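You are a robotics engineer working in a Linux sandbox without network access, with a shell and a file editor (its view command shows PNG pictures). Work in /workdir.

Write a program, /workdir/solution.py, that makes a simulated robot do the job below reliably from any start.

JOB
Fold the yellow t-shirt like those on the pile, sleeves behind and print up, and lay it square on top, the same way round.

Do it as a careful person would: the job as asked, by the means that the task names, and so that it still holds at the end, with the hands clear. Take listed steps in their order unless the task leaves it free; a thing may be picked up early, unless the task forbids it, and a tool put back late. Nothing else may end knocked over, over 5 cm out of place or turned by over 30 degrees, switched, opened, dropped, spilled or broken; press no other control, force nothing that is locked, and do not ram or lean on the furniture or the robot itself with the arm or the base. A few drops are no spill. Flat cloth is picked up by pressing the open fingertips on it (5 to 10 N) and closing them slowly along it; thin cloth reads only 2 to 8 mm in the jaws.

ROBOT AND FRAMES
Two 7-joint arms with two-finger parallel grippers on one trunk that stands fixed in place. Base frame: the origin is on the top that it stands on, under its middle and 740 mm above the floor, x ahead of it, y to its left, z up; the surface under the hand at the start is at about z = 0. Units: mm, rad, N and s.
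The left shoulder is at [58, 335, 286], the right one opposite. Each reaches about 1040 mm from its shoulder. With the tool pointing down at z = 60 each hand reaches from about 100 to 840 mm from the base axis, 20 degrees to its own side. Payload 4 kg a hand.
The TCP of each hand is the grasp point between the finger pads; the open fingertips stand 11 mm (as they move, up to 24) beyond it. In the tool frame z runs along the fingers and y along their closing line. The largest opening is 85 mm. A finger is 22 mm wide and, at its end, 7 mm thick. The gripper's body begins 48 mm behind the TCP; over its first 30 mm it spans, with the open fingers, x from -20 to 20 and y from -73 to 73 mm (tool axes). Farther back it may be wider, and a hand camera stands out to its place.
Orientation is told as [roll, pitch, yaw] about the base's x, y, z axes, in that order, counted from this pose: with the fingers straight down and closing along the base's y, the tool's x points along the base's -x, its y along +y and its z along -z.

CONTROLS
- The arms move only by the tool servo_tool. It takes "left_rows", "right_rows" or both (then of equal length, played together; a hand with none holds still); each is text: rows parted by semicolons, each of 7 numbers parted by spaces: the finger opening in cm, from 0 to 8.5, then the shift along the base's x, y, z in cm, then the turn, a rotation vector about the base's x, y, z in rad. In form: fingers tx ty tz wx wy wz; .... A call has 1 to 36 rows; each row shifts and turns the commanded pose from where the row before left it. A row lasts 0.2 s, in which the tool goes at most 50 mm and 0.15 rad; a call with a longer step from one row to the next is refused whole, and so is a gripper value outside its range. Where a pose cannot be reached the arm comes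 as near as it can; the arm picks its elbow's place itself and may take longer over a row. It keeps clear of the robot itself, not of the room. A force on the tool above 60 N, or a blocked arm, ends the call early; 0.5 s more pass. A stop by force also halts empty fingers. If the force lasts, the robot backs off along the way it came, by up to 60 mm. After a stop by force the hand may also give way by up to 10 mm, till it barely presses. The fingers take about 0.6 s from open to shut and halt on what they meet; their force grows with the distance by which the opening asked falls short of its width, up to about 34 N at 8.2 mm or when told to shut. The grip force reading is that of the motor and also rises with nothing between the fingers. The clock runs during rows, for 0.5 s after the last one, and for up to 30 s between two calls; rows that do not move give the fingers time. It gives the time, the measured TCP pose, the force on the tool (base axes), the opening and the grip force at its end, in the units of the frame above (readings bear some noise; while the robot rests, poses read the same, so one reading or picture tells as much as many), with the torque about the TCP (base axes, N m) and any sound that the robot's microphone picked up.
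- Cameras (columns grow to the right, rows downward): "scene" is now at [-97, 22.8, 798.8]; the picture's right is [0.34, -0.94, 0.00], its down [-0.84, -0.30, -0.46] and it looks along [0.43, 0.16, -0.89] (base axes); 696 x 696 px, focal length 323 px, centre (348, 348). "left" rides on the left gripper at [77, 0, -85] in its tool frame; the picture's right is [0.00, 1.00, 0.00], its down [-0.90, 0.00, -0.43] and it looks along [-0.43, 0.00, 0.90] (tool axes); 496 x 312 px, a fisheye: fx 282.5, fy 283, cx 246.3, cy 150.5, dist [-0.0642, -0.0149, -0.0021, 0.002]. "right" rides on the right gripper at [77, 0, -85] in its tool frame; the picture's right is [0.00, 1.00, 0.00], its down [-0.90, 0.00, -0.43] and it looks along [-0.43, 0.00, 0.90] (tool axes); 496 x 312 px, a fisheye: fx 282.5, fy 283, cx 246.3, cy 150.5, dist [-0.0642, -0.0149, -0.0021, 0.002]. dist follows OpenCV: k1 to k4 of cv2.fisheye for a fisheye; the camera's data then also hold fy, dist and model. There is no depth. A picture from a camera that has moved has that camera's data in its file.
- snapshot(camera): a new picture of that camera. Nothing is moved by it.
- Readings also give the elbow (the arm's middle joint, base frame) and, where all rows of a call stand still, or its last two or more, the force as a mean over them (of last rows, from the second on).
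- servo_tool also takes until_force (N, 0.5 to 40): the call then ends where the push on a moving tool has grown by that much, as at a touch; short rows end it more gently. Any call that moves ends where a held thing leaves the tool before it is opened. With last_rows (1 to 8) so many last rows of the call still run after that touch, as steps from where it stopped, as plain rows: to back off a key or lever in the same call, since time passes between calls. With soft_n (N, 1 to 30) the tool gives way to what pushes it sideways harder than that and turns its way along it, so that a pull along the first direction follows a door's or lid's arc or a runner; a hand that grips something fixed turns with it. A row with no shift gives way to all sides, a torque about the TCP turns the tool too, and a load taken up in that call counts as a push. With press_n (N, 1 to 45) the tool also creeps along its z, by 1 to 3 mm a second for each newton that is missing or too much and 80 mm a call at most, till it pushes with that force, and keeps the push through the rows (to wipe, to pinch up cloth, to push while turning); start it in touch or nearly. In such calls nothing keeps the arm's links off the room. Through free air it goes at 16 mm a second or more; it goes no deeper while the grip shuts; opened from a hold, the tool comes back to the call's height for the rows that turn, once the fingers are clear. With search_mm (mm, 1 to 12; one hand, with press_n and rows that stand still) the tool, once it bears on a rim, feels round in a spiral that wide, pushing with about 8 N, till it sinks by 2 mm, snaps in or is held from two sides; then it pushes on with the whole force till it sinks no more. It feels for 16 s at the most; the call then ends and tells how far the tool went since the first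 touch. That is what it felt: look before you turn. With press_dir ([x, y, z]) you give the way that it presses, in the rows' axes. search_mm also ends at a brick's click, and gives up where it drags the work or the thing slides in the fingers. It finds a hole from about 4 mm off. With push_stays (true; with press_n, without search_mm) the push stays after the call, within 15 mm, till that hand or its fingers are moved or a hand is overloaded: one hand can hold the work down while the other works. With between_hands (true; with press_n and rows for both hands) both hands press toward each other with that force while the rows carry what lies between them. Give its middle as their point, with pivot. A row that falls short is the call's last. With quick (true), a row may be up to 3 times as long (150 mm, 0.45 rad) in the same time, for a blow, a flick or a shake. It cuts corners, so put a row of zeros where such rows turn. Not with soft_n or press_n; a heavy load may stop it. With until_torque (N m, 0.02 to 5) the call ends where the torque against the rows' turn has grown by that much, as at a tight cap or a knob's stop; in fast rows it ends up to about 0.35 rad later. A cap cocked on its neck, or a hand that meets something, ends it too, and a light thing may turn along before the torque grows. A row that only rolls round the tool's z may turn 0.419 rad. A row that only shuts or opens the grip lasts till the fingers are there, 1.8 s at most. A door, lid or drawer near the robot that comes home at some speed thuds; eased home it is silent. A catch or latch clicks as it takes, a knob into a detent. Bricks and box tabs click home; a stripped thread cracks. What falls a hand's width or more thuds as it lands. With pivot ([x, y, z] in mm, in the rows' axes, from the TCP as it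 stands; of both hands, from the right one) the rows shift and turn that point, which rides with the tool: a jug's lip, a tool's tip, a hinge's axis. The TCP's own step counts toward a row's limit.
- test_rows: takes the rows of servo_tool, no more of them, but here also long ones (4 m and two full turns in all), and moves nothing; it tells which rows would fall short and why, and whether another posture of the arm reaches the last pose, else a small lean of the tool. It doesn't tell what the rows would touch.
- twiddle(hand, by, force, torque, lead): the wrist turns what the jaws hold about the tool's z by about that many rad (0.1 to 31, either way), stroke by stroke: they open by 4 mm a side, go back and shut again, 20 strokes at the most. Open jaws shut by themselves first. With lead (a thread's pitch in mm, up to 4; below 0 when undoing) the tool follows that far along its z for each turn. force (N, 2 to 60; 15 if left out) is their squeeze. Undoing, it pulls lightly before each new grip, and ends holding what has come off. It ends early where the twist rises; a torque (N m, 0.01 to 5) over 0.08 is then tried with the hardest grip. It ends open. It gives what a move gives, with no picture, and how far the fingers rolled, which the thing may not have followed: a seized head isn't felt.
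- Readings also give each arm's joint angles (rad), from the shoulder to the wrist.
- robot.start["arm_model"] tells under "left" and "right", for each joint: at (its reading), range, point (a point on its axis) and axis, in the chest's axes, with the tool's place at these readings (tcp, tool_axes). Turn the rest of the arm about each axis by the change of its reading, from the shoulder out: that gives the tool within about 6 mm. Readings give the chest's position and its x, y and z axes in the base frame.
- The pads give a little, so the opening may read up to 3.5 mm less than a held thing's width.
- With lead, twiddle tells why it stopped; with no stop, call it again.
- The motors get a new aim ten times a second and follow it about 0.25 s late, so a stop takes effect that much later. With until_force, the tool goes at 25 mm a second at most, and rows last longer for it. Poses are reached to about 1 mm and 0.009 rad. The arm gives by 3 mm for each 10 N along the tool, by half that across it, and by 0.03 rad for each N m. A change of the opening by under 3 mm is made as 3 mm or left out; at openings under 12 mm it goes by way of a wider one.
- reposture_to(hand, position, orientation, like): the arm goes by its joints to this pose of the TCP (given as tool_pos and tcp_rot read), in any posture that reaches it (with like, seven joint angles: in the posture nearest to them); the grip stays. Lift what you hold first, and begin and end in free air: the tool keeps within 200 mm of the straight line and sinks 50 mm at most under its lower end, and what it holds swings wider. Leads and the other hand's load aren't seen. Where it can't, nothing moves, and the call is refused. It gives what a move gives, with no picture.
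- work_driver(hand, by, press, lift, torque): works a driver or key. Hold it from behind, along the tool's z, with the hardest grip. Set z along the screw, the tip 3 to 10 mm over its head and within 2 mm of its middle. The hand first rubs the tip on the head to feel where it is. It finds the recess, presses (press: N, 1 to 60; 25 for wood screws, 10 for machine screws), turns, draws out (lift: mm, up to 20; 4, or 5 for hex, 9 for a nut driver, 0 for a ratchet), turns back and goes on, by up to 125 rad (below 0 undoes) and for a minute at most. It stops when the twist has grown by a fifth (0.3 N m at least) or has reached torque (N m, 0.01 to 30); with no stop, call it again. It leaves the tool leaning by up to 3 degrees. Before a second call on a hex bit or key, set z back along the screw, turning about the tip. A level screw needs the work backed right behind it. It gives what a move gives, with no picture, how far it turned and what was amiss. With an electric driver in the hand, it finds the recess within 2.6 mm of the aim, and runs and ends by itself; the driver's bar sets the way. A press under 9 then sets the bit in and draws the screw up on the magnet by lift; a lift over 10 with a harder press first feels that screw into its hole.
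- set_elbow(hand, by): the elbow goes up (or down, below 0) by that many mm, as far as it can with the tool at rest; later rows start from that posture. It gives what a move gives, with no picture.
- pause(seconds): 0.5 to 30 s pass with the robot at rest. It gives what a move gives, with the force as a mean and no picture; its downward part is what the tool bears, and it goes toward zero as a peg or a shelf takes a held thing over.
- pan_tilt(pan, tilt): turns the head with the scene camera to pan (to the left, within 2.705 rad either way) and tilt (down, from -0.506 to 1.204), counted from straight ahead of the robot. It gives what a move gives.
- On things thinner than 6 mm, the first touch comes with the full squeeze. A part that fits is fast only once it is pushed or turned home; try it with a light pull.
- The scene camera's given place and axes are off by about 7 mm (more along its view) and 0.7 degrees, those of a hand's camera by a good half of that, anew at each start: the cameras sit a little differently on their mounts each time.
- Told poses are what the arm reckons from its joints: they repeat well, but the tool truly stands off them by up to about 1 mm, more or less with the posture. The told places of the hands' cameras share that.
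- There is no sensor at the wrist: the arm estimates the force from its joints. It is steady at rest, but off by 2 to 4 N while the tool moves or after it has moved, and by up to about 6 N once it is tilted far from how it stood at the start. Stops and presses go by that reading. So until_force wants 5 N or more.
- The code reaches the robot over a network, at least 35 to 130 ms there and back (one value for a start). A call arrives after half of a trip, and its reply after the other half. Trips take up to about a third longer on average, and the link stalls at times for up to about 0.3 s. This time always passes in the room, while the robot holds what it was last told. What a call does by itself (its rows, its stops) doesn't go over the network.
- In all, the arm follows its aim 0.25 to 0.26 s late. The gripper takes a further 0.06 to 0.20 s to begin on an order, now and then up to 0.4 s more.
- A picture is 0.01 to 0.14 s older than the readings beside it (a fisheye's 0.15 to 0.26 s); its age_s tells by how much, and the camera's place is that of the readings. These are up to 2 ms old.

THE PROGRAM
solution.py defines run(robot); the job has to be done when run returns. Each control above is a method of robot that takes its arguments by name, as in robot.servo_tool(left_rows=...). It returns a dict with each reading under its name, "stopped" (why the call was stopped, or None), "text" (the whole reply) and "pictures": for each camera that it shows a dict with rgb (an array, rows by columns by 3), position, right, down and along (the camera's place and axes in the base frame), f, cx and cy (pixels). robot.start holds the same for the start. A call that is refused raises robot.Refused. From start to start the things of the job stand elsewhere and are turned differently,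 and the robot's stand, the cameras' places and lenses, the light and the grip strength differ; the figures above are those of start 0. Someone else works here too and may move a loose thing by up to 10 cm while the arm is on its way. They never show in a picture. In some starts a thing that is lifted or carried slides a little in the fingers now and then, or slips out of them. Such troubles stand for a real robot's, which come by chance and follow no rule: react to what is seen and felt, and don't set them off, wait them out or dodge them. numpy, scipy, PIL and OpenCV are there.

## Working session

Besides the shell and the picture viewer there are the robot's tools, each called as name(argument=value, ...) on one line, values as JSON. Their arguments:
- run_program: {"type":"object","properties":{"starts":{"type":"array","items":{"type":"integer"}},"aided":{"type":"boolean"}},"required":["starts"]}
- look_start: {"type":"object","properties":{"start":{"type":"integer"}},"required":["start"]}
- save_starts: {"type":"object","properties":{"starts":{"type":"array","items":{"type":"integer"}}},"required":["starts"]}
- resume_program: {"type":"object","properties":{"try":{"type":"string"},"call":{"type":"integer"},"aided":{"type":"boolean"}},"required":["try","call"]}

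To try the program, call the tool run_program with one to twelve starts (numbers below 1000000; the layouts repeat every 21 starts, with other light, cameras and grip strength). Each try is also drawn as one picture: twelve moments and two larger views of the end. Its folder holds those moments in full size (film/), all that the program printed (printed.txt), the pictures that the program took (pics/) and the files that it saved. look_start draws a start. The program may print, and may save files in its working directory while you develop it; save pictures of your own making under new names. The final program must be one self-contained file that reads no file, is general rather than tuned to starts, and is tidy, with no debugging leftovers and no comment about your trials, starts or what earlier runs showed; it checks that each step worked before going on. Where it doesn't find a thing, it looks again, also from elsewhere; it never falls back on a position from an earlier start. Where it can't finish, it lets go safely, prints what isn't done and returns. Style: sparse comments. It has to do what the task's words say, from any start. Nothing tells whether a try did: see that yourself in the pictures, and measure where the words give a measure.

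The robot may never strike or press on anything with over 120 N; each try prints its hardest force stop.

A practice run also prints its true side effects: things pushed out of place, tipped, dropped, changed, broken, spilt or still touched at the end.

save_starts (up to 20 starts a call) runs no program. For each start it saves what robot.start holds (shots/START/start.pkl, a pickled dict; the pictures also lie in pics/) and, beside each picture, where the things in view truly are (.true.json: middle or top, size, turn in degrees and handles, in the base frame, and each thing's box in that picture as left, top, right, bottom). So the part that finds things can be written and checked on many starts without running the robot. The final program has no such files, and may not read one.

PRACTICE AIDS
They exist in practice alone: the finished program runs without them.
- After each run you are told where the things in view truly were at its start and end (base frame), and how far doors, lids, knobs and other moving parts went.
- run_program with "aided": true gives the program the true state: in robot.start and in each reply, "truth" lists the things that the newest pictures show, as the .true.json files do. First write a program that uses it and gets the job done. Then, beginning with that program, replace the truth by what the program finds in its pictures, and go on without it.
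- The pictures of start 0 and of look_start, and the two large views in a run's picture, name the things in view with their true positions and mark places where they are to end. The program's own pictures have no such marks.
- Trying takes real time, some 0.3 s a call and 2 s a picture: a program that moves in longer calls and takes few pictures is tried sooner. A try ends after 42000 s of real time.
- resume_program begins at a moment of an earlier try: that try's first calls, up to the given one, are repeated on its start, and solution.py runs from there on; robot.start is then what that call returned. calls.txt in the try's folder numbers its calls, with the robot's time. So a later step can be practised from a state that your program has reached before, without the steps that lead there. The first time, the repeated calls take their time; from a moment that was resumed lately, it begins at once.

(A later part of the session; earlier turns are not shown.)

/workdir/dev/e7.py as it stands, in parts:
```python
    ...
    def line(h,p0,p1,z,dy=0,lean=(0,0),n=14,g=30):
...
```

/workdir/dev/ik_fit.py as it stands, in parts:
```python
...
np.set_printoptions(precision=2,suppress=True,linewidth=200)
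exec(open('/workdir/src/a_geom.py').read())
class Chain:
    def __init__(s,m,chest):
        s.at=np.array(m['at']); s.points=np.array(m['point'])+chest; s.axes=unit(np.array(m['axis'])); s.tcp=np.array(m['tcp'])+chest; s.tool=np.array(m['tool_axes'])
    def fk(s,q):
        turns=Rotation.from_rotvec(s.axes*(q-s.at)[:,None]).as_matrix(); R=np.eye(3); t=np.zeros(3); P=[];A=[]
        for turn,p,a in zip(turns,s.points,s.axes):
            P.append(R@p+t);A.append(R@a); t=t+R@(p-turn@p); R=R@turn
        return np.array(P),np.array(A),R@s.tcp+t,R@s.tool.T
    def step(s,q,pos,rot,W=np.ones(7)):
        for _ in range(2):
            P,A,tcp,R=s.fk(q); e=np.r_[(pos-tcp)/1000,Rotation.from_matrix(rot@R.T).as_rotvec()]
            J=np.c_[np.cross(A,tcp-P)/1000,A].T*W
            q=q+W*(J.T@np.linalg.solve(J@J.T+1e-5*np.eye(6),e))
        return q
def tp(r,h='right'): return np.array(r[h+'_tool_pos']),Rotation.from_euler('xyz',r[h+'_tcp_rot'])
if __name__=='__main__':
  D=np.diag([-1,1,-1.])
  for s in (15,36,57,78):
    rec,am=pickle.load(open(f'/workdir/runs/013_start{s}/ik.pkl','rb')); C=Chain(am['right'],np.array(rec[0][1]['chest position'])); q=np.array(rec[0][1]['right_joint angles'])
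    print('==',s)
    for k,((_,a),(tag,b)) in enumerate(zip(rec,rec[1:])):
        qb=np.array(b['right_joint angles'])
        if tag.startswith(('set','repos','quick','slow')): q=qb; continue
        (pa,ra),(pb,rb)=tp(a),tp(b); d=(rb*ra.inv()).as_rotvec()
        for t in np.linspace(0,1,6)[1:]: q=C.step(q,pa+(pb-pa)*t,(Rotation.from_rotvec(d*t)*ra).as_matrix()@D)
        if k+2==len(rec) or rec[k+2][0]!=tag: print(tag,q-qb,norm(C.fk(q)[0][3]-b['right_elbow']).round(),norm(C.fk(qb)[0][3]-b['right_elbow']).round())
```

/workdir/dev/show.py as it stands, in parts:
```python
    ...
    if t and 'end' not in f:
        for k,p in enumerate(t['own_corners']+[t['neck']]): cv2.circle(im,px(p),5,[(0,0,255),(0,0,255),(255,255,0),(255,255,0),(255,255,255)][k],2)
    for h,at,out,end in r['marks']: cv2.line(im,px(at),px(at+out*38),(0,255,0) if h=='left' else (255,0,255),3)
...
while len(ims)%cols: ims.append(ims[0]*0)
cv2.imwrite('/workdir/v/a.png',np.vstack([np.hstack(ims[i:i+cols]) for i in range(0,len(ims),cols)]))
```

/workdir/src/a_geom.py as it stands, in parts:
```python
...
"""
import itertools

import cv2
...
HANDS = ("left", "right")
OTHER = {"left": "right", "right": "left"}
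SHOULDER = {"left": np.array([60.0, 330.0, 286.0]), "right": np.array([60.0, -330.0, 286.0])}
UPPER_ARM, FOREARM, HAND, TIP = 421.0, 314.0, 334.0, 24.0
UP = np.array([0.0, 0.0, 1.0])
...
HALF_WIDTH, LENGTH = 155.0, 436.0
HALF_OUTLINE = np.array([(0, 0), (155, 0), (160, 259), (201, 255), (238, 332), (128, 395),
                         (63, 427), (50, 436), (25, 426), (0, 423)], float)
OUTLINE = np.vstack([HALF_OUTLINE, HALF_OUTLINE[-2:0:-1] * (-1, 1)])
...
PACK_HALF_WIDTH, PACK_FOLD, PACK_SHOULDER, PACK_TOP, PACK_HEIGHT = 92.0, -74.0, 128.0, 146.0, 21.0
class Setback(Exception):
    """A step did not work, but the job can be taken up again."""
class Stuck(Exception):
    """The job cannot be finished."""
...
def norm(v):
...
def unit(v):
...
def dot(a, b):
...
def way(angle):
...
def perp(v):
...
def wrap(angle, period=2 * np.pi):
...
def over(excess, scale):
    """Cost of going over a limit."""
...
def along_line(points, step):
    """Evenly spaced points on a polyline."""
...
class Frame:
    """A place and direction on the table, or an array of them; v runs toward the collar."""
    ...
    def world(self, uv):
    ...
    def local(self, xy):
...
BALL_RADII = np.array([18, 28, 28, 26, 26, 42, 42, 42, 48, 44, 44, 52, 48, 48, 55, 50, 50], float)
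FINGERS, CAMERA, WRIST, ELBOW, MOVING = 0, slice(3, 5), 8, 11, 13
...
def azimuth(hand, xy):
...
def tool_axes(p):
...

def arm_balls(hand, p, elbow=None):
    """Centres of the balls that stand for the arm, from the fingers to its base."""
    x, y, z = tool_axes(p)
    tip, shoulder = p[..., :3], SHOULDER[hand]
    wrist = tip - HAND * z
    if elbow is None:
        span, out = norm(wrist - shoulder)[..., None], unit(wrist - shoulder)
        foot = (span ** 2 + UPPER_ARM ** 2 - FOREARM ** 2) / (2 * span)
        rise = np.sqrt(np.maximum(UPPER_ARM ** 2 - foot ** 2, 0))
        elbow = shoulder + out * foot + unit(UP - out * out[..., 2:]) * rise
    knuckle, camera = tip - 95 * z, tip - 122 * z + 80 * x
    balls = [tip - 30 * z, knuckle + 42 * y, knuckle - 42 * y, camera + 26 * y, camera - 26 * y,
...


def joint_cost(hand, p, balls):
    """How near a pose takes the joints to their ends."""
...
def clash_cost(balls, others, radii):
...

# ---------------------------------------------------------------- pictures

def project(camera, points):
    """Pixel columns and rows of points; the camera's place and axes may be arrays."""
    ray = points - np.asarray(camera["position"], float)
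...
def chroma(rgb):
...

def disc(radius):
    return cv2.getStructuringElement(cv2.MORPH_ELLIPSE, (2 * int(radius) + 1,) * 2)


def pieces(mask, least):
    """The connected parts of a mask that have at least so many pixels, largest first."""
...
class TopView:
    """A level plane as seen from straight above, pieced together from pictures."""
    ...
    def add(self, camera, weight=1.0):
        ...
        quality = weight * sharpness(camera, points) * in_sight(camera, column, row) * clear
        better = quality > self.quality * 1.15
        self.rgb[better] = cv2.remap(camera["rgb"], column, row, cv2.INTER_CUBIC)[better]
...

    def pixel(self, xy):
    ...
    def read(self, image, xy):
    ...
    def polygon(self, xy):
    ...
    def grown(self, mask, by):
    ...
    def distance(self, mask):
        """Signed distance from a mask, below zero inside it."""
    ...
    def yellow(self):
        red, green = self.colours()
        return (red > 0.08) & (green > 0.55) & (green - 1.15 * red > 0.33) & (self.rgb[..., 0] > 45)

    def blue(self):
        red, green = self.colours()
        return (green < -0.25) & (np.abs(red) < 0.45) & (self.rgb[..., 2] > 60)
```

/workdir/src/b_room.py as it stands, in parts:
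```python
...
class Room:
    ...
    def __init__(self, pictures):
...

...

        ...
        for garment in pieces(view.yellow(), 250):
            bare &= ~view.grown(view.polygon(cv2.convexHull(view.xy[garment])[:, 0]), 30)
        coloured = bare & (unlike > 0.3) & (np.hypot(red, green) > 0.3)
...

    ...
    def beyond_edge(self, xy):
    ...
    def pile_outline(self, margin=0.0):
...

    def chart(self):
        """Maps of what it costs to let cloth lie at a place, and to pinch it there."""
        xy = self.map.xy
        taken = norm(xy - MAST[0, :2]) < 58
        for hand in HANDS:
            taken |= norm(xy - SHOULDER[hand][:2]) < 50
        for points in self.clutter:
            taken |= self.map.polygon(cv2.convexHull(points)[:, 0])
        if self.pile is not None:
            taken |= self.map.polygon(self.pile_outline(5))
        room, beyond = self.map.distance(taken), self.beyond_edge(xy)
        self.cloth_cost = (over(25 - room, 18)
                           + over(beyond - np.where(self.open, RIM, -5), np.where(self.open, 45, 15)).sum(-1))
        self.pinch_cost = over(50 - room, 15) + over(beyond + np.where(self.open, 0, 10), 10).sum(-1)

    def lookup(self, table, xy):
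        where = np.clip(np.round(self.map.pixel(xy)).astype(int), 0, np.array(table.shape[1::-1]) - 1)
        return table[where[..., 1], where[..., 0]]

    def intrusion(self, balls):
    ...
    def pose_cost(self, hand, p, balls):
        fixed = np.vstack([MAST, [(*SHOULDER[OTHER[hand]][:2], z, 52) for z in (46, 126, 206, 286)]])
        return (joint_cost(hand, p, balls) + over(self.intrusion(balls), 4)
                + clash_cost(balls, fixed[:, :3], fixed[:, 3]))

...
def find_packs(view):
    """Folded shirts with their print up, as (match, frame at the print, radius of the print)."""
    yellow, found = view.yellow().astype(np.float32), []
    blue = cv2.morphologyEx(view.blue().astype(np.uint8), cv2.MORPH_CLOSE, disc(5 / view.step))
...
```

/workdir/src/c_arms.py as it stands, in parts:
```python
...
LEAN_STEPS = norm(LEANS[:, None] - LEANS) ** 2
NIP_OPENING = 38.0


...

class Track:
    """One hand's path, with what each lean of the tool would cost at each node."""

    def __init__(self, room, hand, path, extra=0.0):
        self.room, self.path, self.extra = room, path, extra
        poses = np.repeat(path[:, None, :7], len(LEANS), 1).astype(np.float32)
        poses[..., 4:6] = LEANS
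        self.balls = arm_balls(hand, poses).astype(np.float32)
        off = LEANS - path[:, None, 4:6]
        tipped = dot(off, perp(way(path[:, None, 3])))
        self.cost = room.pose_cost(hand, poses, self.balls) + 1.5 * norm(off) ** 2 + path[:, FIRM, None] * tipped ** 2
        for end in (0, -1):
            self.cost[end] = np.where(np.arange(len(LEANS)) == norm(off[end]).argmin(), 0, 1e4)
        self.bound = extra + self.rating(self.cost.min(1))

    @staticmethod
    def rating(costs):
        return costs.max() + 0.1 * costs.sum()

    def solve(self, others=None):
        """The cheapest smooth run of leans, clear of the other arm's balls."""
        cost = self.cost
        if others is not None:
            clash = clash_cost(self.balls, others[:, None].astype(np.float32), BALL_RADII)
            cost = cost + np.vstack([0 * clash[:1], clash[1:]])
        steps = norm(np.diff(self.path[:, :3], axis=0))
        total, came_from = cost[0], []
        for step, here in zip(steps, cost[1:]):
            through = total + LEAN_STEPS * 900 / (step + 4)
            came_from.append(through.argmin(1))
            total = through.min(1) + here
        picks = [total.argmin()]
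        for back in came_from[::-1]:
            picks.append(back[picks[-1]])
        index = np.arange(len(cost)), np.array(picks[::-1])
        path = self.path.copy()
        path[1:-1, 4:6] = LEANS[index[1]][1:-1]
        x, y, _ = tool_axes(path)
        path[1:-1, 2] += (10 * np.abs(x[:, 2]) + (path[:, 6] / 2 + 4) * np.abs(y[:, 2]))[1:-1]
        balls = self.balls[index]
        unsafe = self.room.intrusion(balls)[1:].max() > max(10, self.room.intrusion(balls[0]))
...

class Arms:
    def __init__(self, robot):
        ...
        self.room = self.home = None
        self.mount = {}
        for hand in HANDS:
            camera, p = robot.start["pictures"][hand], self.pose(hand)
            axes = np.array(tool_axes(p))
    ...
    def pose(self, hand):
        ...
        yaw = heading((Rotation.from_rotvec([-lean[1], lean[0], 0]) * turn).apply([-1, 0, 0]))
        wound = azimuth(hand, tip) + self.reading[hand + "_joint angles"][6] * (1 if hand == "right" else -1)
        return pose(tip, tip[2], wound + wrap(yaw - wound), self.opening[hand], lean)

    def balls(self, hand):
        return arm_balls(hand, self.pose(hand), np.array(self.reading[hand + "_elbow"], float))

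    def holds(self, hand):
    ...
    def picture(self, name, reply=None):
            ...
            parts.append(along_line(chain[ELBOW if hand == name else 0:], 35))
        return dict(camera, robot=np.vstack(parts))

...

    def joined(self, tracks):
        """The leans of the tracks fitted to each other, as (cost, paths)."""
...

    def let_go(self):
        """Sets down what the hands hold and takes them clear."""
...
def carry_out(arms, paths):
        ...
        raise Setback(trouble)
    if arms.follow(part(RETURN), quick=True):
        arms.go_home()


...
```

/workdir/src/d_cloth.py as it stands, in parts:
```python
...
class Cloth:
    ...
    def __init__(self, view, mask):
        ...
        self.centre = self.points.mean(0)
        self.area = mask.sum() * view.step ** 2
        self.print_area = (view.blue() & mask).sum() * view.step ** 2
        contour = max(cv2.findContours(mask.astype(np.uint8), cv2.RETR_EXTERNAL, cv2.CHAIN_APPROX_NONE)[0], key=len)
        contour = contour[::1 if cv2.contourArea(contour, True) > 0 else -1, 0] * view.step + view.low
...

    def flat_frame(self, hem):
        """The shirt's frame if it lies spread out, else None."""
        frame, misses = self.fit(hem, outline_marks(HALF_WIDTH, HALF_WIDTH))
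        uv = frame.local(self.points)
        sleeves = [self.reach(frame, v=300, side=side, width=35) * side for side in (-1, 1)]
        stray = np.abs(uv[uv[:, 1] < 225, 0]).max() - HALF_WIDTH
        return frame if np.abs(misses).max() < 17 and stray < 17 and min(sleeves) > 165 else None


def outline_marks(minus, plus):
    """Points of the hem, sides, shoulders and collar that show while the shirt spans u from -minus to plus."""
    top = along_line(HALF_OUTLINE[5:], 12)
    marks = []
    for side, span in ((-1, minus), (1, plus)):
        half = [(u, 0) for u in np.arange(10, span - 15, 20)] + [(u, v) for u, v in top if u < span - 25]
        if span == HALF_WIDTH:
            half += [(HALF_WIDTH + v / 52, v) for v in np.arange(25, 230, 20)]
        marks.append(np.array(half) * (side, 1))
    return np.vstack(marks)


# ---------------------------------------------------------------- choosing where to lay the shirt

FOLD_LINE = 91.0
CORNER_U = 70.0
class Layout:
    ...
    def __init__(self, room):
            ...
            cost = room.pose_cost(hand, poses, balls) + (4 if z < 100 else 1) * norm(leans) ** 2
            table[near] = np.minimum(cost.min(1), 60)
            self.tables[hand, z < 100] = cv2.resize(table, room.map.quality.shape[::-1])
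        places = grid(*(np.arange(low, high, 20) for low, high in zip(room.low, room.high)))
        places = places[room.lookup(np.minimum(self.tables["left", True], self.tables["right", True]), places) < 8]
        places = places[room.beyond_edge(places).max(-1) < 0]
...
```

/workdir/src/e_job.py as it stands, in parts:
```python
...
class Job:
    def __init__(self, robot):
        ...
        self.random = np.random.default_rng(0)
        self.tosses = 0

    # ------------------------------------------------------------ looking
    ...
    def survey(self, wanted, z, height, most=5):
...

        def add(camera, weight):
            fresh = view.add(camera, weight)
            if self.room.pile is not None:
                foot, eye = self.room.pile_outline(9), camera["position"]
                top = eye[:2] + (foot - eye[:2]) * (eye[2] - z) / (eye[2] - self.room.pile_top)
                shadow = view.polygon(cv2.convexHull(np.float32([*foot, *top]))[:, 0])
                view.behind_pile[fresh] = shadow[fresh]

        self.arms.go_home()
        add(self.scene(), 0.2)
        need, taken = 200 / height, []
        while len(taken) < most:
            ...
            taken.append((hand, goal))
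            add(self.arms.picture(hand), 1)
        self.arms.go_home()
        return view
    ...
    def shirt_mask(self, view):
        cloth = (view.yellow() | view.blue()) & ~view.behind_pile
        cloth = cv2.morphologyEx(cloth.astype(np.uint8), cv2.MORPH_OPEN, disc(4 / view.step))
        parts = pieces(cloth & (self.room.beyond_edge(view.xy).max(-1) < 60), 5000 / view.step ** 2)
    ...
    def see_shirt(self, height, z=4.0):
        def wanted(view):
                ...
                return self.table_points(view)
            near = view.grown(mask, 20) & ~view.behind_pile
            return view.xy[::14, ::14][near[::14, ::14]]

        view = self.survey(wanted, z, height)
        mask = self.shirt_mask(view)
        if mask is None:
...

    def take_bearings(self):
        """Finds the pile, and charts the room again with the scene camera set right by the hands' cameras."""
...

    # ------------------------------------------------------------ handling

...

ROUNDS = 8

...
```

```bash
cd /workdir && python3 - <<'EOF'
import re
def sub(path, old, new, count=1):
    s=open(path).read(); assert s.count(old)>=1, (path, old[:60]); open(path,'w').write(s.replace(old,new,count))
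A='src/a_geom.py'
sub(A,'''def arm_balls(hand, p, elbow=None):
    """Centres of the balls that stand for the arm, from the fingers to its base."""
    x, y, z = tool_axes(p)
    tip, shoulder = p[..., :3], SHOULDER[hand]
    wrist = tip - HAND * z
    if elbow is None:
        span, out = norm(wrist - shoulder)[..., None], unit(wrist - shoulder)
        foot = (span ** 2 + UPPER_ARM ** 2 - FOREARM ** 2) / (2 * span)
        rise = np.sqrt(np.maximum(UPPER_ARM ** 2 - foot ** 2, 0))
        elbow = shoulder + out * foot + unit(UP - out * out[..., 2:]) * rise
''','''def arm_balls(hand, p, sway=0.0):
    """Centres of the balls that stand for the arm, from the fingers down; the elbow sways from its highest place."""
    x, y, z = tool_axes(p)
    tip, shoulder = p[..., :3], SHOULDER[hand]
    wrist = tip - HAND * z
    span, out = norm(wrist - shoulder)[..., None], unit(wrist - shoulder)
    foot = (span ** 2 + UPPER_ARM ** 2 - FOREARM ** 2) / (2 * span)
    rise = np.sqrt(np.maximum(UPPER_ARM ** 2 - foot ** 2, 0))
    elbow = shoulder + out * foot + unit(UP - out * out[..., 2:]) * rise + sway
''')
sub(A,'''

# ---------------------------------------------------------------- pictures
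''','''

class Chain:
    """An arm's joints. The robot turns them as little as it can, so their course can be foreseen."""

    def __init__(self, model, chest):
        self.at, self.limits = np.array(model["at"]), np.array(model["range"])
        self.points = np.array([*model["point"], model["tcp"]]) + chest
        self.axes, self.tool = unit(model["axis"]), np.array(model["tool_axes"])

    def place(self, joints):
        """A point on each joint and the TCP, the joints' axes, and the tool's axes."""
        turns = Rotation.from_rotvec(self.axes * (joints - self.at)[:, None]).as_matrix()
        turns = np.array(list(itertools.accumulate(turns, np.matmul)))
        links = (turns @ np.diff(self.points, axis=0)[..., None])[..., 0]
        return np.cumsum([self.points[0], *links], 0), (turns @ self.axes[..., None])[..., 0], self.tool @ turns[-1].T

    def course(self, joints, path):
        """The elbow's place and the strain on the joints at each node."""
        elbows, strain = [], []
        for a, b in zip([path[0], *path], path):
            count = 1 + int(max(norm(b[:3] - a[:3]) / 35, norm(b[3:6] - a[3:6]) / 0.2))
            poses = np.vstack([np.linspace(a, b, count + 1)[1:], b])
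            for p, goal in zip(poses, np.stack(tool_axes(poses), 1)):
                points, axes, tool = self.place(joints)
                miss = np.r_[(p[:3] - TIP * goal[2] - points[-1]) / 1000, np.cross(tool, goal).sum(0) / 2]
                effect = np.c_[np.cross(axes, points[-1] - points[:-1]) / 1000, axes]
                joints = joints + effect @ np.linalg.solve(effect.T @ effect + 1e-4 * np.eye(6), miss)
            elbows.append(points[3])
            strain.append(over(np.abs(joints - self.limits.mean(1)) - np.ptp(self.limits, axis=1) / 2 + 0.1, 0.03).sum())
        return np.array(elbows), np.array(strain)


# ---------------------------------------------------------------- pictures

FELT = np.array([-0.27, 0.23])

''')
sub(A,'''def disc(radius):''','''def balanced(rgb):
    """The picture with its colour cast taken out, going by the felt."""
    red, green = chroma(rgb[::4, ::4])
    felt = (red < -0.12) & (green > 0) & (rgb[::4, ::4, 1] > 50)
    if felt.mean() < 0.03:
        return rgb
    gains = np.exp([FELT[0] - np.median(red[felt]), 0, np.median(green[felt]) - FELT[1]])
    return (rgb * gains / gains.max()).astype(np.uint8)


def disc(radius):''')
sub(A,"better = quality > self.quality * 1.15","better = quality > self.quality * 1.5")
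sub(A,"return (red > 0.08) & (green > 0.55) & (green - 1.15 * red > 0.33) & (self.rgb[..., 0] > 45)",
      "return (red > -0.07) & (green > 0.39) & (green - 1.3 * red > 0.28) & (self.rgb[..., 0] > 45)")
sub(A,"(np.abs(red) < 0.45)","(np.abs(red - 0.05) < 0.4)")

C='src/c_arms.py'
s=open(C).read()
a=s.index('class Track:'); b=s.index('class Arms:')
s=s[:a]+'''class Track:
    """One hand's path, with what each lean of the tool would cost at each node."""

    def __init__(self, room, hand, path, extra=0.0, sway=np.zeros((1, 3))):
        self.room, self.hand, self.path, self.extra = room, hand, path, extra
        poses = np.repeat(path[:, None, :7], len(LEANS), 1).astype(np.float32)
        poses[..., 4:6] = LEANS
        self.balls = arm_balls(hand, poses, sway[:, None]).astype(np.float32)
        self.cost = self.node_costs(poses, self.balls)
        for end in (0, -1):
            self.cost[end] = np.where(np.arange(len(LEANS)) == norm(LEANS - path[end, 4:6]).argmin(), 0, 1e4)
        self.bound = self.rating(self.cost.min(1))

    def node_costs(self, poses, balls):
        off = poses[..., 4:6] - self.path[:, None, 4:6]
        tipped = dot(off, perp(way(self.path[:, None, 3])))
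        return self.room.pose_cost(self.hand, poses, balls) + 1.5 * norm(off) ** 2 + self.path[:, FIRM, None] * tipped ** 2

    def rating(self, costs):
        return self.extra + costs.max() + 0.1 * costs.sum()

    def solve(self, others=None):
        """The cheapest smooth run of leans clear of the other arm's balls, as (path, balls, cost)."""
        cost = self.cost
        if others is not None:
            clash = clash_cost(self.balls, others[:, None].astype(np.float32), BALL_RADII)
            cost = cost + np.vstack([0 * clash[:1], clash[1:]])
        steps = norm(np.diff(self.path[:, :3], axis=0))
        total, came_from = cost[0], []
        for step, here in zip(steps, cost[1:]):
            through = total + LEAN_STEPS * 900 / (step + 4)
            came_from.append(through.argmin(1))
            total = through.min(1) + here
        picks = [total.argmin()]
        for back in came_from[::-1]:
            picks.append(back[picks[-1]])
        index = np.arange(len(cost)), np.array(picks[::-1])
        path = self.path.copy()
        path[1:-1, 4:6] = LEANS[index[1]][1:-1]
        x, y, _ = tool_axes(path)
        path[1:-1, 2] += (10 * np.abs(x[:, 2]) + (path[:, 6] / 2 + 4) * np.abs(y[:, 2]))[1:-1]
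        return path, self.balls[index], self.rating(cost[index])

    def judge(self, path, balls, others, strain):
        """The cost of a solved path with the arm as it will really stand."""
        costs = self.node_costs(path[:, None], balls[:, None])[:, 0] + clash_cost(balls, others, BALL_RADII) + strain
        intrusion = self.room.intrusion(balls)
        return self.rating(costs[1:]) + UNSAFE * (intrusion[1:].max() > max(10, intrusion[0]))


'''+s[b:]
open(C,'w').write(s)
sub(C,"NIP_OPENING = 38.0","NIP_OPENING = 38.0\nUNSAFE = 1e5")
sub(C,'''        self.mount = {}
        for hand in HANDS:
''','''        self.mount, self.chains = {}, {}
        for hand in HANDS:
            self.chains[hand] = Chain(robot.start["arm_model"][hand], robot.start["chest position"])
''')
sub(C,'''        wound = azimuth(hand, tip) + self.reading[hand + "_joint angles"][6] * (1 if hand == "right" else -1)
        return pose(tip, tip[2], wound + wrap(yaw - wound), self.opening[hand], lean)

    def balls(self, hand):
        return arm_balls(hand, self.pose(hand), np.array(self.reading[hand + "_elbow"], float))
''','''        wound = azimuth(hand, tip) + self.joints(hand)[6] * SENSE[hand]
        return pose(tip, tip[2], wound + wrap(yaw - wound), self.opening[hand], lean)

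    def joints(self, hand):
        return np.array(self.reading[hand + "_joint angles"], float)

    def balls(self, hand):
        p = self.pose(hand)
        return arm_balls(hand, p, self.reading[hand + "_elbow"] - arm_balls(hand, p)[ELBOW])
''')
sub(A,'''SHOULDER = {''','''SENSE = {"left": -1, "right": 1}
SHOULDER = {''')
sub(C,"return dict(camera, robot=np.vstack(parts))",'return dict(camera, rgb=balanced(camera["rgb"]), robot=np.vstack(parts))')
s=open(C).read()
a=s.index('    def joined(self'); b=s.index('    def let_go')
s=s[:a]+'''    def fitted(self, tracks):
        """The leans of the tracks fitted to each other, as (cost, paths)."""
        if len(tracks) == 1:
            (hand, track), = tracks.items()
            path, _, cost = track.solve(self.balls(OTHER[hand])[None])
            return cost, {hand: path}
        balls = {hand: track.solve()[1] for hand, track in tracks.items()}
        # The first pass yields only half of the way, so that both hands share the dodging.
        balls["left"] = (balls["left"] + tracks["left"].solve(balls["right"])[1]) / 2
        paths, costs = {}, {}
        for hand in ("right", "left", "right"):
            paths[hand], balls[hand], costs[hand] = tracks[hand].solve(balls[OTHER[hand]])
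        return sum(costs.values()), paths

    def joined(self, tracks):
        """The best paths for the tracks, as (cost, paths), allowing for how the elbows will sway on them."""
        plans = []
        for _ in range(3):
            hoped, paths = self.fitted(tracks)
            balls, sway, strain = {hand: self.balls(hand) for hand in HANDS}, {}, {}
            for hand, path in paths.items():
                elbows, strain[hand] = self.chains[hand].course(self.joints(hand), path)
                sway[hand] = elbows - arm_balls(hand, path)[:, ELBOW]
                balls[hand] = arm_balls(hand, path, sway[hand])
            cost = sum(tracks[hand].judge(path, balls[hand], balls[OTHER[hand]], strain[hand])
                       for hand, path in paths.items())
            plans.append((cost, paths))
            if cost < hoped + 4:
                break
            tracks = {hand: Track(self.room, hand, track.path, track.extra, sway[hand]) for hand, track in tracks.items()}
        return min(plans, key=lambda plan: plan[0])

    def move(self, goals, bearable=UNSAFE):
        """A move through free air; returns why the hands did not arrive, or None."""
        paths = refined({hand: np.array([node(self.pose(hand), APPROACH), node(goal, APPROACH)])
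                         for hand, goal in goals.items()})
        cost, paths = self.joined({hand: Track(self.room, hand, path) for hand, path in paths.items()})
        if cost >= bearable:
            return "the way is not clear"
        return self.follow({hand: path[1:] for hand, path in paths.items()}, quick=True)

    def straighten(self, hand):
        """Brings a swayed elbow back over the line from the shoulder to the wrist."""
        p, joints = self.pose(hand), self.joints(hand)
        balls = arm_balls(hand, p)
        if abs(joints[2]) < 0.3 or self.room.intrusion(balls) > 0:
            return
        out = azimuth(hand, balls[WRIST])
        tilt = np.arcsin(dot(balls[ELBOW, :2] - SHOULDER[hand][:2], way(out)) / UPPER_ARM)
        like = [SENSE[hand] * out, tilt, 0, joints[3], 0, joints[5], SENSE[hand] * (p[3] - out)]
        with contextlib.suppress(self.robot.Refused):
            self.reading = self.robot.reposture_to(hand=hand, position=list(self.reading[hand + "_tool_pos"]),
                                                   orientation=list(self.reading[hand + "_tcp_rot"]),
                                                   like=[float(angle) for angle in like])

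    def settle_in(self, room):
        """Chooses for each hand a place to wait, as far out to its own side as the room allows."""
        self.room, self.home = room, {}
        for hand in HANDS:
            angles = np.arange(-1.4, 1.45, 0.1)
            poses = np.array([pose(SHOULDER[hand][:2] + 390 * way(a), 200, a, 85) for a in angles])
            balls = arm_balls(hand, poses)
            cost = room.pose_cost(hand, poses, balls) + over(room.intrusion(balls) + 40, 15)
            self.home[hand] = poses[np.argmin(cost + np.abs(angles + 0.7 * SENSE[hand]))]

    def go_home(self):
        low = {hand: self.pose(hand)[None] + np.eye(7)[2] * 90 for hand in HANDS if self.pose(hand)[2] < 80}
        if low:
            self.follow(low)
        for hands in (HANDS, HANDS[:1], HANDS[1:], HANDS[:1]):
            away = {hand: self.home[hand] for hand in hands if norm(self.pose(hand)[:4] - self.home[hand][:4]) > 12}
            if away:
                self.move(away)
            for hand in hands:
                self.straighten(hand)

'''+s[b:]
open(C,'w').write(s)
sub(C,'''    if arms.follow(part(RETURN), quick=True):
        arms.go_home()
''','''    arms.follow(part(RETURN), quick=True)
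    arms.go_home()
''')
sub(A,"import itertools\n","import contextlib\nimport itertools\n")
EOF
python3 -c "
import pickle;s=pickle.load(open('/workdir/shots/0/start.pkl','rb'));print([k for k in s])"
```

```text
['stopped', 'text', 'time', 'left_tool_pos', 'left_tcp_rot', 'left_wrist_force', 'left_torque', 'left_width', 'left_gripper_force', 'left_joint angles', 'left_elbow', 'right_tool_pos', 'right_tcp_rot', 'right_wrist_force', 'right_torque', 'right_width', 'right_gripper_force', 'right_joint angles', 'right_elbow', 'chest position', 'chest axes', 'head pan, tilt', 'pictures', 'arm_model']
```

```bash
cd /workdir && cat > /tmp/ed.py <<'EOF'
def sub(path, old, new, count=1):
    s=open(path).read(); assert s.count(old)>=1, (path, old[:60]); open(path,'w').write(s.replace(old,new,count))
def between(path, first, last, new):
    s=open(path).read(); a=s.index(first); b=s.index(last,a) if last else len(s); open(path,'w').write(s[:a]+new+s[b:])
A,B,C,D,E=['/workdir/src/'+n+'.py' for n in('a_geom','b_room','c_arms','d_cloth','e_job')]
EOF
python3 - <<'EOF'
exec(open('/tmp/ed.py').read())
s=open(A).read()
s+='''
    def hull(self, points):
        return self.polygon(cv2.convexHull(np.float32(points))[:, 0])

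    def garments(self):
        """Yellow cloth together with its prints."""
        cloth = self.yellow()
        near = self.grown(cloth, 9)
        for ring in pieces(self.blue(), 120 / self.step ** 2):
            if near[ring].mean() > 0.15:
                cloth |= self.grown(self.hull(self.xy[ring]), 2)
        return cv2.morphologyEx(cloth.astype(np.uint8), cv2.MORPH_CLOSE, disc(2.6 / self.step)) > 0
'''
open(A,'w').write(s)
sub(B,"view.polygon(cv2.convexHull(view.xy[garment])[:, 0])","view.hull(view.xy[garment])")
between(B,"    def chart(self):","    def lookup",'''    def chart(self):
        """Maps of how high things stand, and of what it costs to let cloth lie at a place and to pinch it there."""
        xy = self.map.xy
        taken = norm(xy - MAST[0, :2]) < 58
        for hand in HANDS:
            taken |= norm(xy - SHOULDER[hand][:2]) < 50
        self.height = np.full(taken.shape, -50.0, np.float32)
        things = [(points, 25) for points in self.clutter]
        if self.pile is not None:
            things.append((self.pile_outline(3), self.pile_top))
        for points, top in things:
            taken |= self.map.hull(points)
            self.height[self.map.grown(self.map.hull(points), 25)] = top
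        room, beyond = self.map.distance(taken), self.beyond_edge(xy)
        self.cloth_cost = (over(32 - room, 20) + over(70 - xy[..., 0], 90)
                           + over(beyond - np.where(self.open, 5, -15), np.where(self.open, 50, 18)).sum(-1))
        self.pinch_cost = over(70 - room, 22) + over(beyond + np.where(self.open, 15, 45), 20).sum(-1)

''')
sub(B,'''        return (joint_cost(hand, p, balls) + over(self.intrusion(balls), 4)
''','''        gripper = balls[..., :WRIST - 3, :]
        sunk = self.lookup(self.height, gripper[..., :2]) + BALL_RADII[:WRIST - 3] - gripper[..., 2]
        return (joint_cost(hand, p, balls) + over(self.intrusion(balls), 4) + over(sunk.max(-1) + 6, 3)
''')
sub(B,'''    yellow, found = view.yellow().astype(np.float32), []''','''    yellow, found = view.garments().astype(np.float32), []''')

between(D,"    def flat_frame(self","# ---------------------------------------------------------------- choosing",'''    def flat_frame(self, hem):
        """The shirt's frame if it lies spread out, else None."""
        frame, misses = self.fit(hem, outline_marks(HALF_WIDTH, HALF_WIDTH))
        uv = frame.local(self.points)
        sleeves = [self.reach(frame, v=300, side=side, width=35) * side for side in (-1, 1)]
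        lengths = np.array([self.reach(frame, u=u, side=-1) for u in (-120, 0, 120)])
        stray = np.abs(uv[uv[:, 1] < 225, 0]).max() - HALF_WIDTH
        flat = np.abs(misses).max() < 16 and stray < 16 and min(sleeves) > 168 and np.abs(lengths - 10).max() < 26
        return frame if flat else None


def outline_marks(minus, plus):
    """Points of the sides, shoulders and collar that show while the shirt spans u from -minus to plus."""
    top = along_line(HALF_OUTLINE[5:], 10)
    marks = []
    for side, span in ((-1, minus), (1, plus)):
        half = [(u, v) for u, v in top if u < span - 18]
        if span == HALF_WIDTH:
            half += [(HALF_WIDTH + v / 52, v) for v in np.arange(45, 230, 15)]
        marks.append(np.array(half) * (side, 1))
    return np.vstack(marks)


''')
sub(D,'''            table[near] = np.minimum(cost.min(1), 60)
            self.tables[hand, z < 100] = cv2.resize(table, room.map.quality.shape[::-1])
''','''            table[near] = np.minimum(cost.min(1), 60)
            table = cv2.GaussianBlur(cv2.resize(table, room.map.quality.shape[::-1]), (0, 0), 1.3)
            self.tables[hand, z < 100] = table + 0.3 * ((norm(room.map.xy - SHOULDER[hand][:2]) - 450) / 150) ** 2
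''')

between(E,"        def add(camera, weight):","        self.arms.go_home()\n        add(",'''        def add(camera, weight):
            fresh = view.add(camera, weight)
            if self.room.pile is not None:
                foot, eye = self.room.pile_outline(9), camera["position"]
                top = eye[:2] + (foot - eye[:2]) * (eye[2] - z) / (eye[2] - self.room.pile_top)
                view.behind_pile[fresh] = view.hull([*foot, *top])[fresh]

''')
between(E,"        need, taken = 200 / height, []","        self.arms.go_home()\n        return view",'''        need, taken = 170 / height, []
        while len(taken) < most:
            points = wanted(view)
            points = points[::1 + len(points) // 250]
            quality = view.read(view.quality, points)
            lacking = (quality < need * 0.9) + 3 * (quality < 0.01)
            if lacking.mean() < 0.04:
                break
            for hand, goal in self.viewpoints(points[lacking > 0], lacking[lacking > 0], need, height, taken):
                if taken and taken[-1][0] != hand:
                    self.arms.go_home()
                if not self.arms.move({hand: goal}, 20):
                    break
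            else:
                break
            taken.append((hand, goal))
            if not add(self.arms.picture(hand), 1, points[lacking > 0]):
                break
''')
sub(E,"            if not add(self.arms.picture(hand), 1, points[lacking > 0]):\n                break\n","            add(self.arms.picture(hand), 1)\n")
sub(E,'''        cloth = (view.yellow() | view.blue()) & ~view.behind_pile
''','''        cloth = view.garments() & ~view.behind_pile
''')
sub(E,'''            near = view.grown(mask, 20) & ~view.behind_pile
            return view.xy[::14, ::14][near[::14, ::14]]

        view = self.survey(wanted, z, height)
''','''            points = view.xy[::14, ::14][(view.grown(mask, 20) & ~view.behind_pile)[::14, ::14]]
            posts = np.array([MAST[0, :2], *(shoulder[:2] for shoulder in SHOULDER.values())])
            return points[norm(points[:, None] - posts).min(1) > 72]

        view = self.survey(wanted, z, height, 4)
''')
sub(E,'''    def take_bearings(self):''','''    def watch_pile(self):
        """Looks closely at the pile unless the scene camera shows it where it was."""
        place = self.room.pile.origin
        view = TopView(place - 260, place + 260, self.room.pile_top, 2)
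        view.add(self.scene())
        if not any(norm(frame.origin - place) < 14 for _, frame, _ in find_packs(view)):
            self.see_pile()

    def take_bearings(self):''')
between(E,"    # ------------------------------------------------------------ handling","ROUNDS = 8",'''    # ------------------------------------------------------------ spreading

    def act(self, groups):
        """Carries out the best errand of the first group that has one within reach."""
        self.arms.go_home()
        for errands in groups:
            paths, errand = choose_plan(self.arms, errands)
            if paths is not None:
                self.let_go_at = [route[-4][:2] for _, route in errand.values()]
                return carry_out(self.arms, paths)
        raise Setback("the hands cannot get at the shirt")

    def lay_options(self, grips, length, future, sides=None):
        """Ways to lift the cloth by these grips and draw it out, as (cost, grips by hand, sides, spot)."""
        options = []
        half = norm(grips[0].at - grips[-1].at) / 2
        for hands in itertools.permutations(HANDS, len(grips)):
            held = dict(zip(hands, grips))
            pick = (self.layout.pair_cost(held["left"].at, held["right"].at) if len(grips) == 2
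                    else self.layout.hand_cost(hands[0], grips[0].at))
            for signs in [sides] if sides else [(1, -1), (-1, 1)][:len(grips)]:
                placed = dict(zip(hands, signs))
                cost = pick + future + self.layout.lay_cost(placed, half, length)
                options += [(c, held, placed, spot) for c, spot in self.layout.best_spots(cost, 3)]
        return sorted(options, key=lambda option: option[0])[:6]

    def hauls(self, cloth, options, length):
        for cost, held, sides, spot in options:
            if cost < 150:
                bar = np.mean([grip.at for grip in held.values()], 0)
                yield cost, haul_errand(held, sides, (bar + cloth.centre) / 2, spot, length)

    def both_ways(self, a, b):
        """Cost for places that are to be pinched next, with either hand at either of them."""
        ways = self.layout.either_way([a], [b])
        return self.layout.pinch_cost(a, b) + ways.min(0) + 0.6 * np.minimum(ways.max(0), 15)

    def tosses(self, cloth):
        """Groups of errands that open the shirt up by two of its corners, or else by one."""
        layout, f, rim = self.layout, self.layout.spots, cloth.rim
        grips = {i: Grip(rim[i], cloth.out[i], 26) for i in cloth.corners}
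        merit = {i: cloth.slimness(i) - 0.004 * layout.pinch_cost(grip.at)
                 + self.random.normal() * 0.02 * max(self.round - 3, 0) for i, grip in grips.items()}
        old = {i: any(norm(rim[i] - place) < 70 for place in self.let_go_at) for i in grips}
        pairs = [(norm(rim[a] - rim[b]) / 250 + merit[a] + merit[b] - 2 * (old[a] and old[b]), a, b)
                 for a, b in itertools.combinations(grips, 2) if norm(rim[a] - rim[b]) > 310]
        for _, a, b in sorted(pairs, reverse=True)[:3]:
            half = norm(rim[a] - rim[b]) / 2
            future = (layout.cloth_cost(f, [(half, -25), (165, 320), (-165, 320), (-half, -25)])
                      + self.both_ways(f(-140, 285), f(140, 285)))
            yield self.hauls(cloth, self.lay_options([grips[a], grips[b]], 340, future), 340)
        future = (layout.cloth_cost(f, [(35, -30), (115, 260), (70, 450), (-70, 450), (-115, 260), (-35, -30)])
                  + layout.pinch_cost(f(0, -10), f(0, 430))
                  + sum(layout.either_way([f(0, 0)], [f(u, 410)]).min(0) for u in (-50, 50)))
        for i in sorted(grips, key=lambda i: 0.5 * old[i] - merit[i] - norm(rim[i] - cloth.centre) / 300)[:5]:
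            yield self.hauls(cloth, self.lay_options([grips[i]], 450, future), 450)

    def hem_lays(self, cloth, hem, width):
        """Groups of errands that lay the shirt flat and face down for folding, or else let the hands change sides."""
        layout, f, length = self.layout, self.layout.spots, LENGTH - 24
        grips = [Grip(hem(u, cloth.reach(hem, u=u, side=-1)), -hem.v, 26, skew=0.3)
                 for u in np.array([1, -1]) * (width / 2 - 16)]
        half = norm(grips[0].at - grips[1].at) / 2
        lying, again = layout.cloth_cost(f, OUTLINE - (0, 20)), self.both_ways(f(-half, 0), f(half, 0))
        future = lying + layout.folding_cost(Frame(f(0, -20), f.angle)) + 0.3 * again
        for spoilt in self.spoilt:
            future = future + 40 * ((norm(f.origin - spoilt.origin) < 60) & (np.abs(wrap(f.angle - spoilt.angle)) < 0.4))
        options = self.lay_options(grips, length, future, (-1, 1) if cloth.face_up else (1, -1))
        ideal = min((future + layout.lay_cost(dict(zip(HANDS, signs)), half, length)).min()
                    for signs in ((1, -1), (-1, 1)))
        self.hem_tries += 1
        if options[0][0] < 1.3 * ideal + 16:
            yield self.hauls(cloth, options, length)
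        yield self.hauls(cloth, self.lay_options(grips, length, lying + 2 * again), length)

    def spread(self, cloth):
        """The shirt's frame if it is ready for folding; else takes a step toward that."""
        hem = cloth.hem()
        frame = hem and cloth.flat_frame(hem[0])
        if frame:
            self.hem_tries = 0
            if not cloth.face_up and self.can_fold(cloth, frame):
                return frame
        if hem and self.hem_tries < 3:
            return self.act(itertools.chain(self.hem_lays(cloth, *hem), self.tosses(cloth)))
        self.hem_tries = 0
        return self.act(self.tosses(cloth))

    # ------------------------------------------------------------ folding

    def folds(self, moves, z):
        """Errands that take each (grip, end) over with one hand."""
        errands = []
        for hands in itertools.permutations(HANDS):
            errand = {hand: (grip, fold_route(grip, end, z)) for hand, (grip, end) in zip(hands, moves)}
            errands.append((self.layout.pair_cost(errand["left"][0].at, errand["right"][0].at), errand))
        return sorted(errands, key=lambda errand: errand[0])

    def side_folds(self, cloth, frame, side):
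        moves = []
        for v in (cloth.reach(frame, u=side * 135, side=-1) + 20, 305):
            grip = Grip(frame(cloth.reach(frame, v=v, side=side), v), frame.u * side, skew=0.3)
            moves.append((grip, frame(2 * side * FOLD_LINE - frame.local(grip.at)[0], v)))
        return self.folds(moves, 10)

    def half_folds(self, cloth, frame):
        moves = []
        for side in (-1, 1):
            u = cloth.reach(frame, v=45, side=side) - side * 17
            grip = Grip(frame(u, cloth.reach(frame, u=u, side=-1)), -frame.v, skew=0.3)
            moves.append((grip, frame(u, 412 - 28)))
        return self.folds(moves, 22)

    def stackings(self, packet, frame):
        """Errands that take the packet by its shoulders, turn it over and lay it on the pile."""
        pile, floor = self.room.pile, self.room.pile_top
        edges = [np.median([packet.reach(frame, v=v, side=side) for v in (240, 280, 320, 360)]) for side in (1, -1)]
        middle, half = np.mean(edges), (edges[0] - edges[1]) / 2 - 18
        grips = [Grip(frame(u, packet.reach(frame, u=u)), frame.v, 34, skew=0.3) for u in (middle + half, middle - half)]
        fold = np.median([packet.reach(frame, u=middle + u, side=-1) for u in (-50, 0, 50)])
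        length = np.mean([frame.local(grip.at)[1] for grip in grips]) - fold
        target = Frame(pile(0, PACK_FOLD + length), pile.angle + np.pi)
        errands = []
        for hands in itertools.permutations(HANDS):
            held, sides = dict(zip(hands, grips)), dict(zip(hands, (1, -1)))
            cost = (self.layout.pair_cost(held["left"].at, held["right"].at)
                    + self.layout.pair_cost(*(target(sides[hand] * half, 0) for hand in HANDS)))
            errands.append((cost, haul_errand(held, sides, frame(middle, fold + 40), target, length, floor, 15)))
        return sorted(errands, key=lambda errand: errand[0])

    def can_fold(self, cloth, frame):
        """Whether the hands can do all that is to follow with the shirt lying here."""
        def strip(low):
            corners = [(-PACK_HALF_WIDTH, low), (PACK_HALF_WIDTH, low), (PACK_HALF_WIDTH, 420), (-PACK_HALF_WIDTH, 420)]
            return Cloth(cloth.view, cloth.view.polygon(frame.world(corners)))

        steps = [self.side_folds(cloth, frame, -1), self.side_folds(cloth, frame, 1),
                 self.half_folds(strip(0), frame), self.stackings(strip(206), frame)]
        if all(choose_plan(self.arms, errands, 60, 60)[0] is not None for errands in steps):
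            return True
        self.spoilt.append(Frame(frame(0, 20), frame.angle))
        return False

    def fold(self, cloth, frame):
        """Folds the sides and then the lower half onto the back; returns the packet and its frame."""
        spans = {-1: HALF_WIDTH, 1: HALF_WIDTH}
        for side in (-1, 1):
            self.act([self.side_folds(cloth, frame, side)])
            spans[side] = PACK_HALF_WIDTH
            cloth = self.see_shirt(450)
            frame, _ = cloth.fit(frame, outline_marks(spans[-1], spans[1]))
        self.act([self.half_folds(cloth, frame)])
        return self.see_shirt(400, 12), frame

    def do(self):
        self.take_bearings()
        trouble = "the shirt would not lie flat"
        for self.round in range(ROUNDS):
            try:
                self.watch_pile()
                cloth = self.see_shirt(420)
                frame = self.spread(cloth)
                if frame is not None:
                    packet, frame = self.fold(cloth, frame)
                    self.see_pile()
                    self.act([self.stackings(packet, frame)])
                    return
            except Setback as setback:
                trouble = str(setback)
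                self.arms.let_go()
        raise Stuck(trouble)


''')
sub(E,"        self.tosses = 0\n","        self.round = self.hem_tries = 0\n        self.let_go_at, self.spoilt = [], []\n")
sub(D,"        self.print_area = (view.blue() & mask).sum() * view.step ** 2\n","        self.face_up = (view.blue() & mask).sum() * view.step ** 2 > 400\n")
sub(D,"        self.area = mask.sum() * view.step ** 2\n","")
EOF
cat > dev/t_mask.py <<'EOF'
# t_mask.py scale cols pkls : recompute mask/corners/hem on saved mosaics
import sys,pickle,glob
exec(''.join(open(f).read() for f in sorted(glob.glob('/workdir/src/[abcd]*.py'))))
sc=float(sys.argv[1]);cols=int(sys.argv[2]);ims=[]
for f in sys.argv[3:]:
    r=pickle.load(open(f,'rb')); H,W=r['rgb'].shape[:2]; v=TopView(r['low'],r['low']+np.array([W-.5,H-.5])*r['step'],r['z'],r['step']); v.rgb=balanced(r['rgb']); v.quality=r['quality'].astype('f4')
    m=v.garments(); p=r.get('pile')
    if p: m&=~v.grown(v.hull(np.array(p['corners'])[:,:2]),14) if 'corners' in p else ~v.grown(v.hull(Frame(p['centre'][:2],np.radians(p['yaw']+90)).world([(-95,-115),(95,-115),(95,115),(-95,115)])),14)
    m=ndimage.binary_fill_holes(pieces(cv2.morphologyEx(m.astype('u1'),cv2.MORPH_OPEN,disc(4/v.step)),3000)[0]); c=Cloth(v,m)
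    im=np.zeros((560,560,3),'u1'); im[:H,:W]=v.rgb[...,::-1]; px=lambda p:tuple(int(x) for x in np.round(v.pixel(p[:2])))
    cv2.polylines(im,[np.array([px(p) for p in c.rim])],True,(0,0,255),2)
    best=sorted(c.corners,key=lambda i:-c.slimness(i)-norm(c.rim[i]-c.centre)/300)
    for i in c.corners: cv2.circle(im,px(c.rim[i]),8,(255,0,255) if i==best[0] else (255,255,255),3)
    if r['truth']:
        for p in r['truth']['own_corners'][2:]: cv2.circle(im,px(np.array(p)),5,(255,255,0),-1)
    h=c.hem(); t='U' if c.face_up else ''
    if h:
        cv2.line(im,px(h[0](-h[1]/2,0)),px(h[0](h[1]/2,0)),(255,0,0),5)
        try: fl=c.flat_frame(h[0])
        except Setback: fl=None
        if fl: t+=' flat'; cv2.polylines(im,[np.array([px(p) for p in fl.world(OUTLINE)])],True,(255,255,255),2)
    im=cv2.resize(np.ascontiguousarray(im.transpose(1,0,2)[::-1,::-1]),None,fx=sc,fy=sc,interpolation=cv2.INTER_AREA)
    cv2.putText(im,f.split('start')[1][:-4].replace('_shirt','')+' '+t,(3,14),0,.5,(255,255,255),1);ims.append(im)
while len(ims)%cols: ims.append(ims[0]*0)
cv2.imwrite('/workdir/v/a.png',np.vstack([np.hstack(ims[i:i+cols]) for i in range(0,len(ims),cols)]))
EOF
R=runs/012_start; python3 dev/t_mask.py .36 7 $R{0,1,2,3,4,5,7,9,12,15,16,19}/02_shirt.pkl ${R}0/0[345678]_shirt.pkl ${R}1/0[345]_shirt.pkl ${R}4/0[34567]_shirt.pkl ${R}5/0[345]_shirt.pkl ${R}7/0[345]_shirt.pkl ${R}9/0[34]_shirt.pkl ${R}12/0[3479]_shirt.pkl ${R}15/06_shirt.pkl ${R}2/06_shirt.pkl ${R}3/04_shirt.pkl ${R}16/03_shirt.pkl
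```

```text
Traceback (most recent call last):
  File "/workdir/dev/t_mask.py", line 6, in <module>
    r=pickle.load(open(f,'rb')); H,W=r['rgb'].shape[:2]; v=TopView(r['low'],r['low']+np.array([W-.5,H-.5])*r['step'],r['z'],r['step']); v.rgb=balanced(r['rgb']); v.quality=r['quality'].astype('f4')
                  ~~~~^^^^^^^^
FileNotFoundError: [Errno 2] No such file or directory: '/02_shirt.pkl'
```

View /workdir/v/a.png

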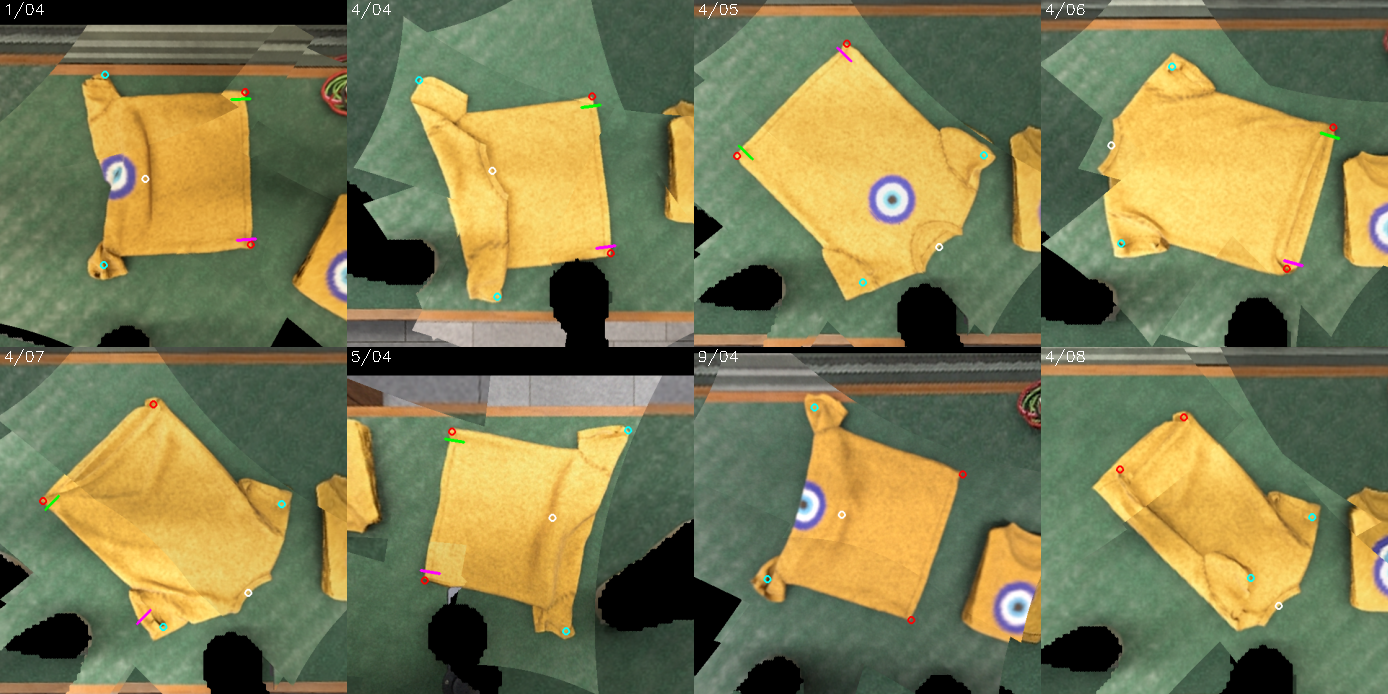

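```bash
cd /workdir && R=runs/012_start; python3 dev/t_mask.py .36 7 ${R}{0,1,2,3,4,5,7,9,12,15,16,19}/02_shirt.pkl ${R}0/0[345678]_shirt.pkl ${R}1/0[345]_shirt.pkl ${R}4/0[34567]_shirt.pkl ${R}5/0[345]_shirt.pkl ${R}7/0[345]_shirt.pkl ${R}9/0[34]_shirt.pkl ${R}12/0[3479]_shirt.pkl ${R}15/06_shirt.pkl ${R}2/06_shirt.pkl ${R}3/04_shirt.pkl ${R}16/03_shirt.pkl && echo ok
```

```text
ok<string>:315: RuntimeWarning: overflow encountered in multiply
```

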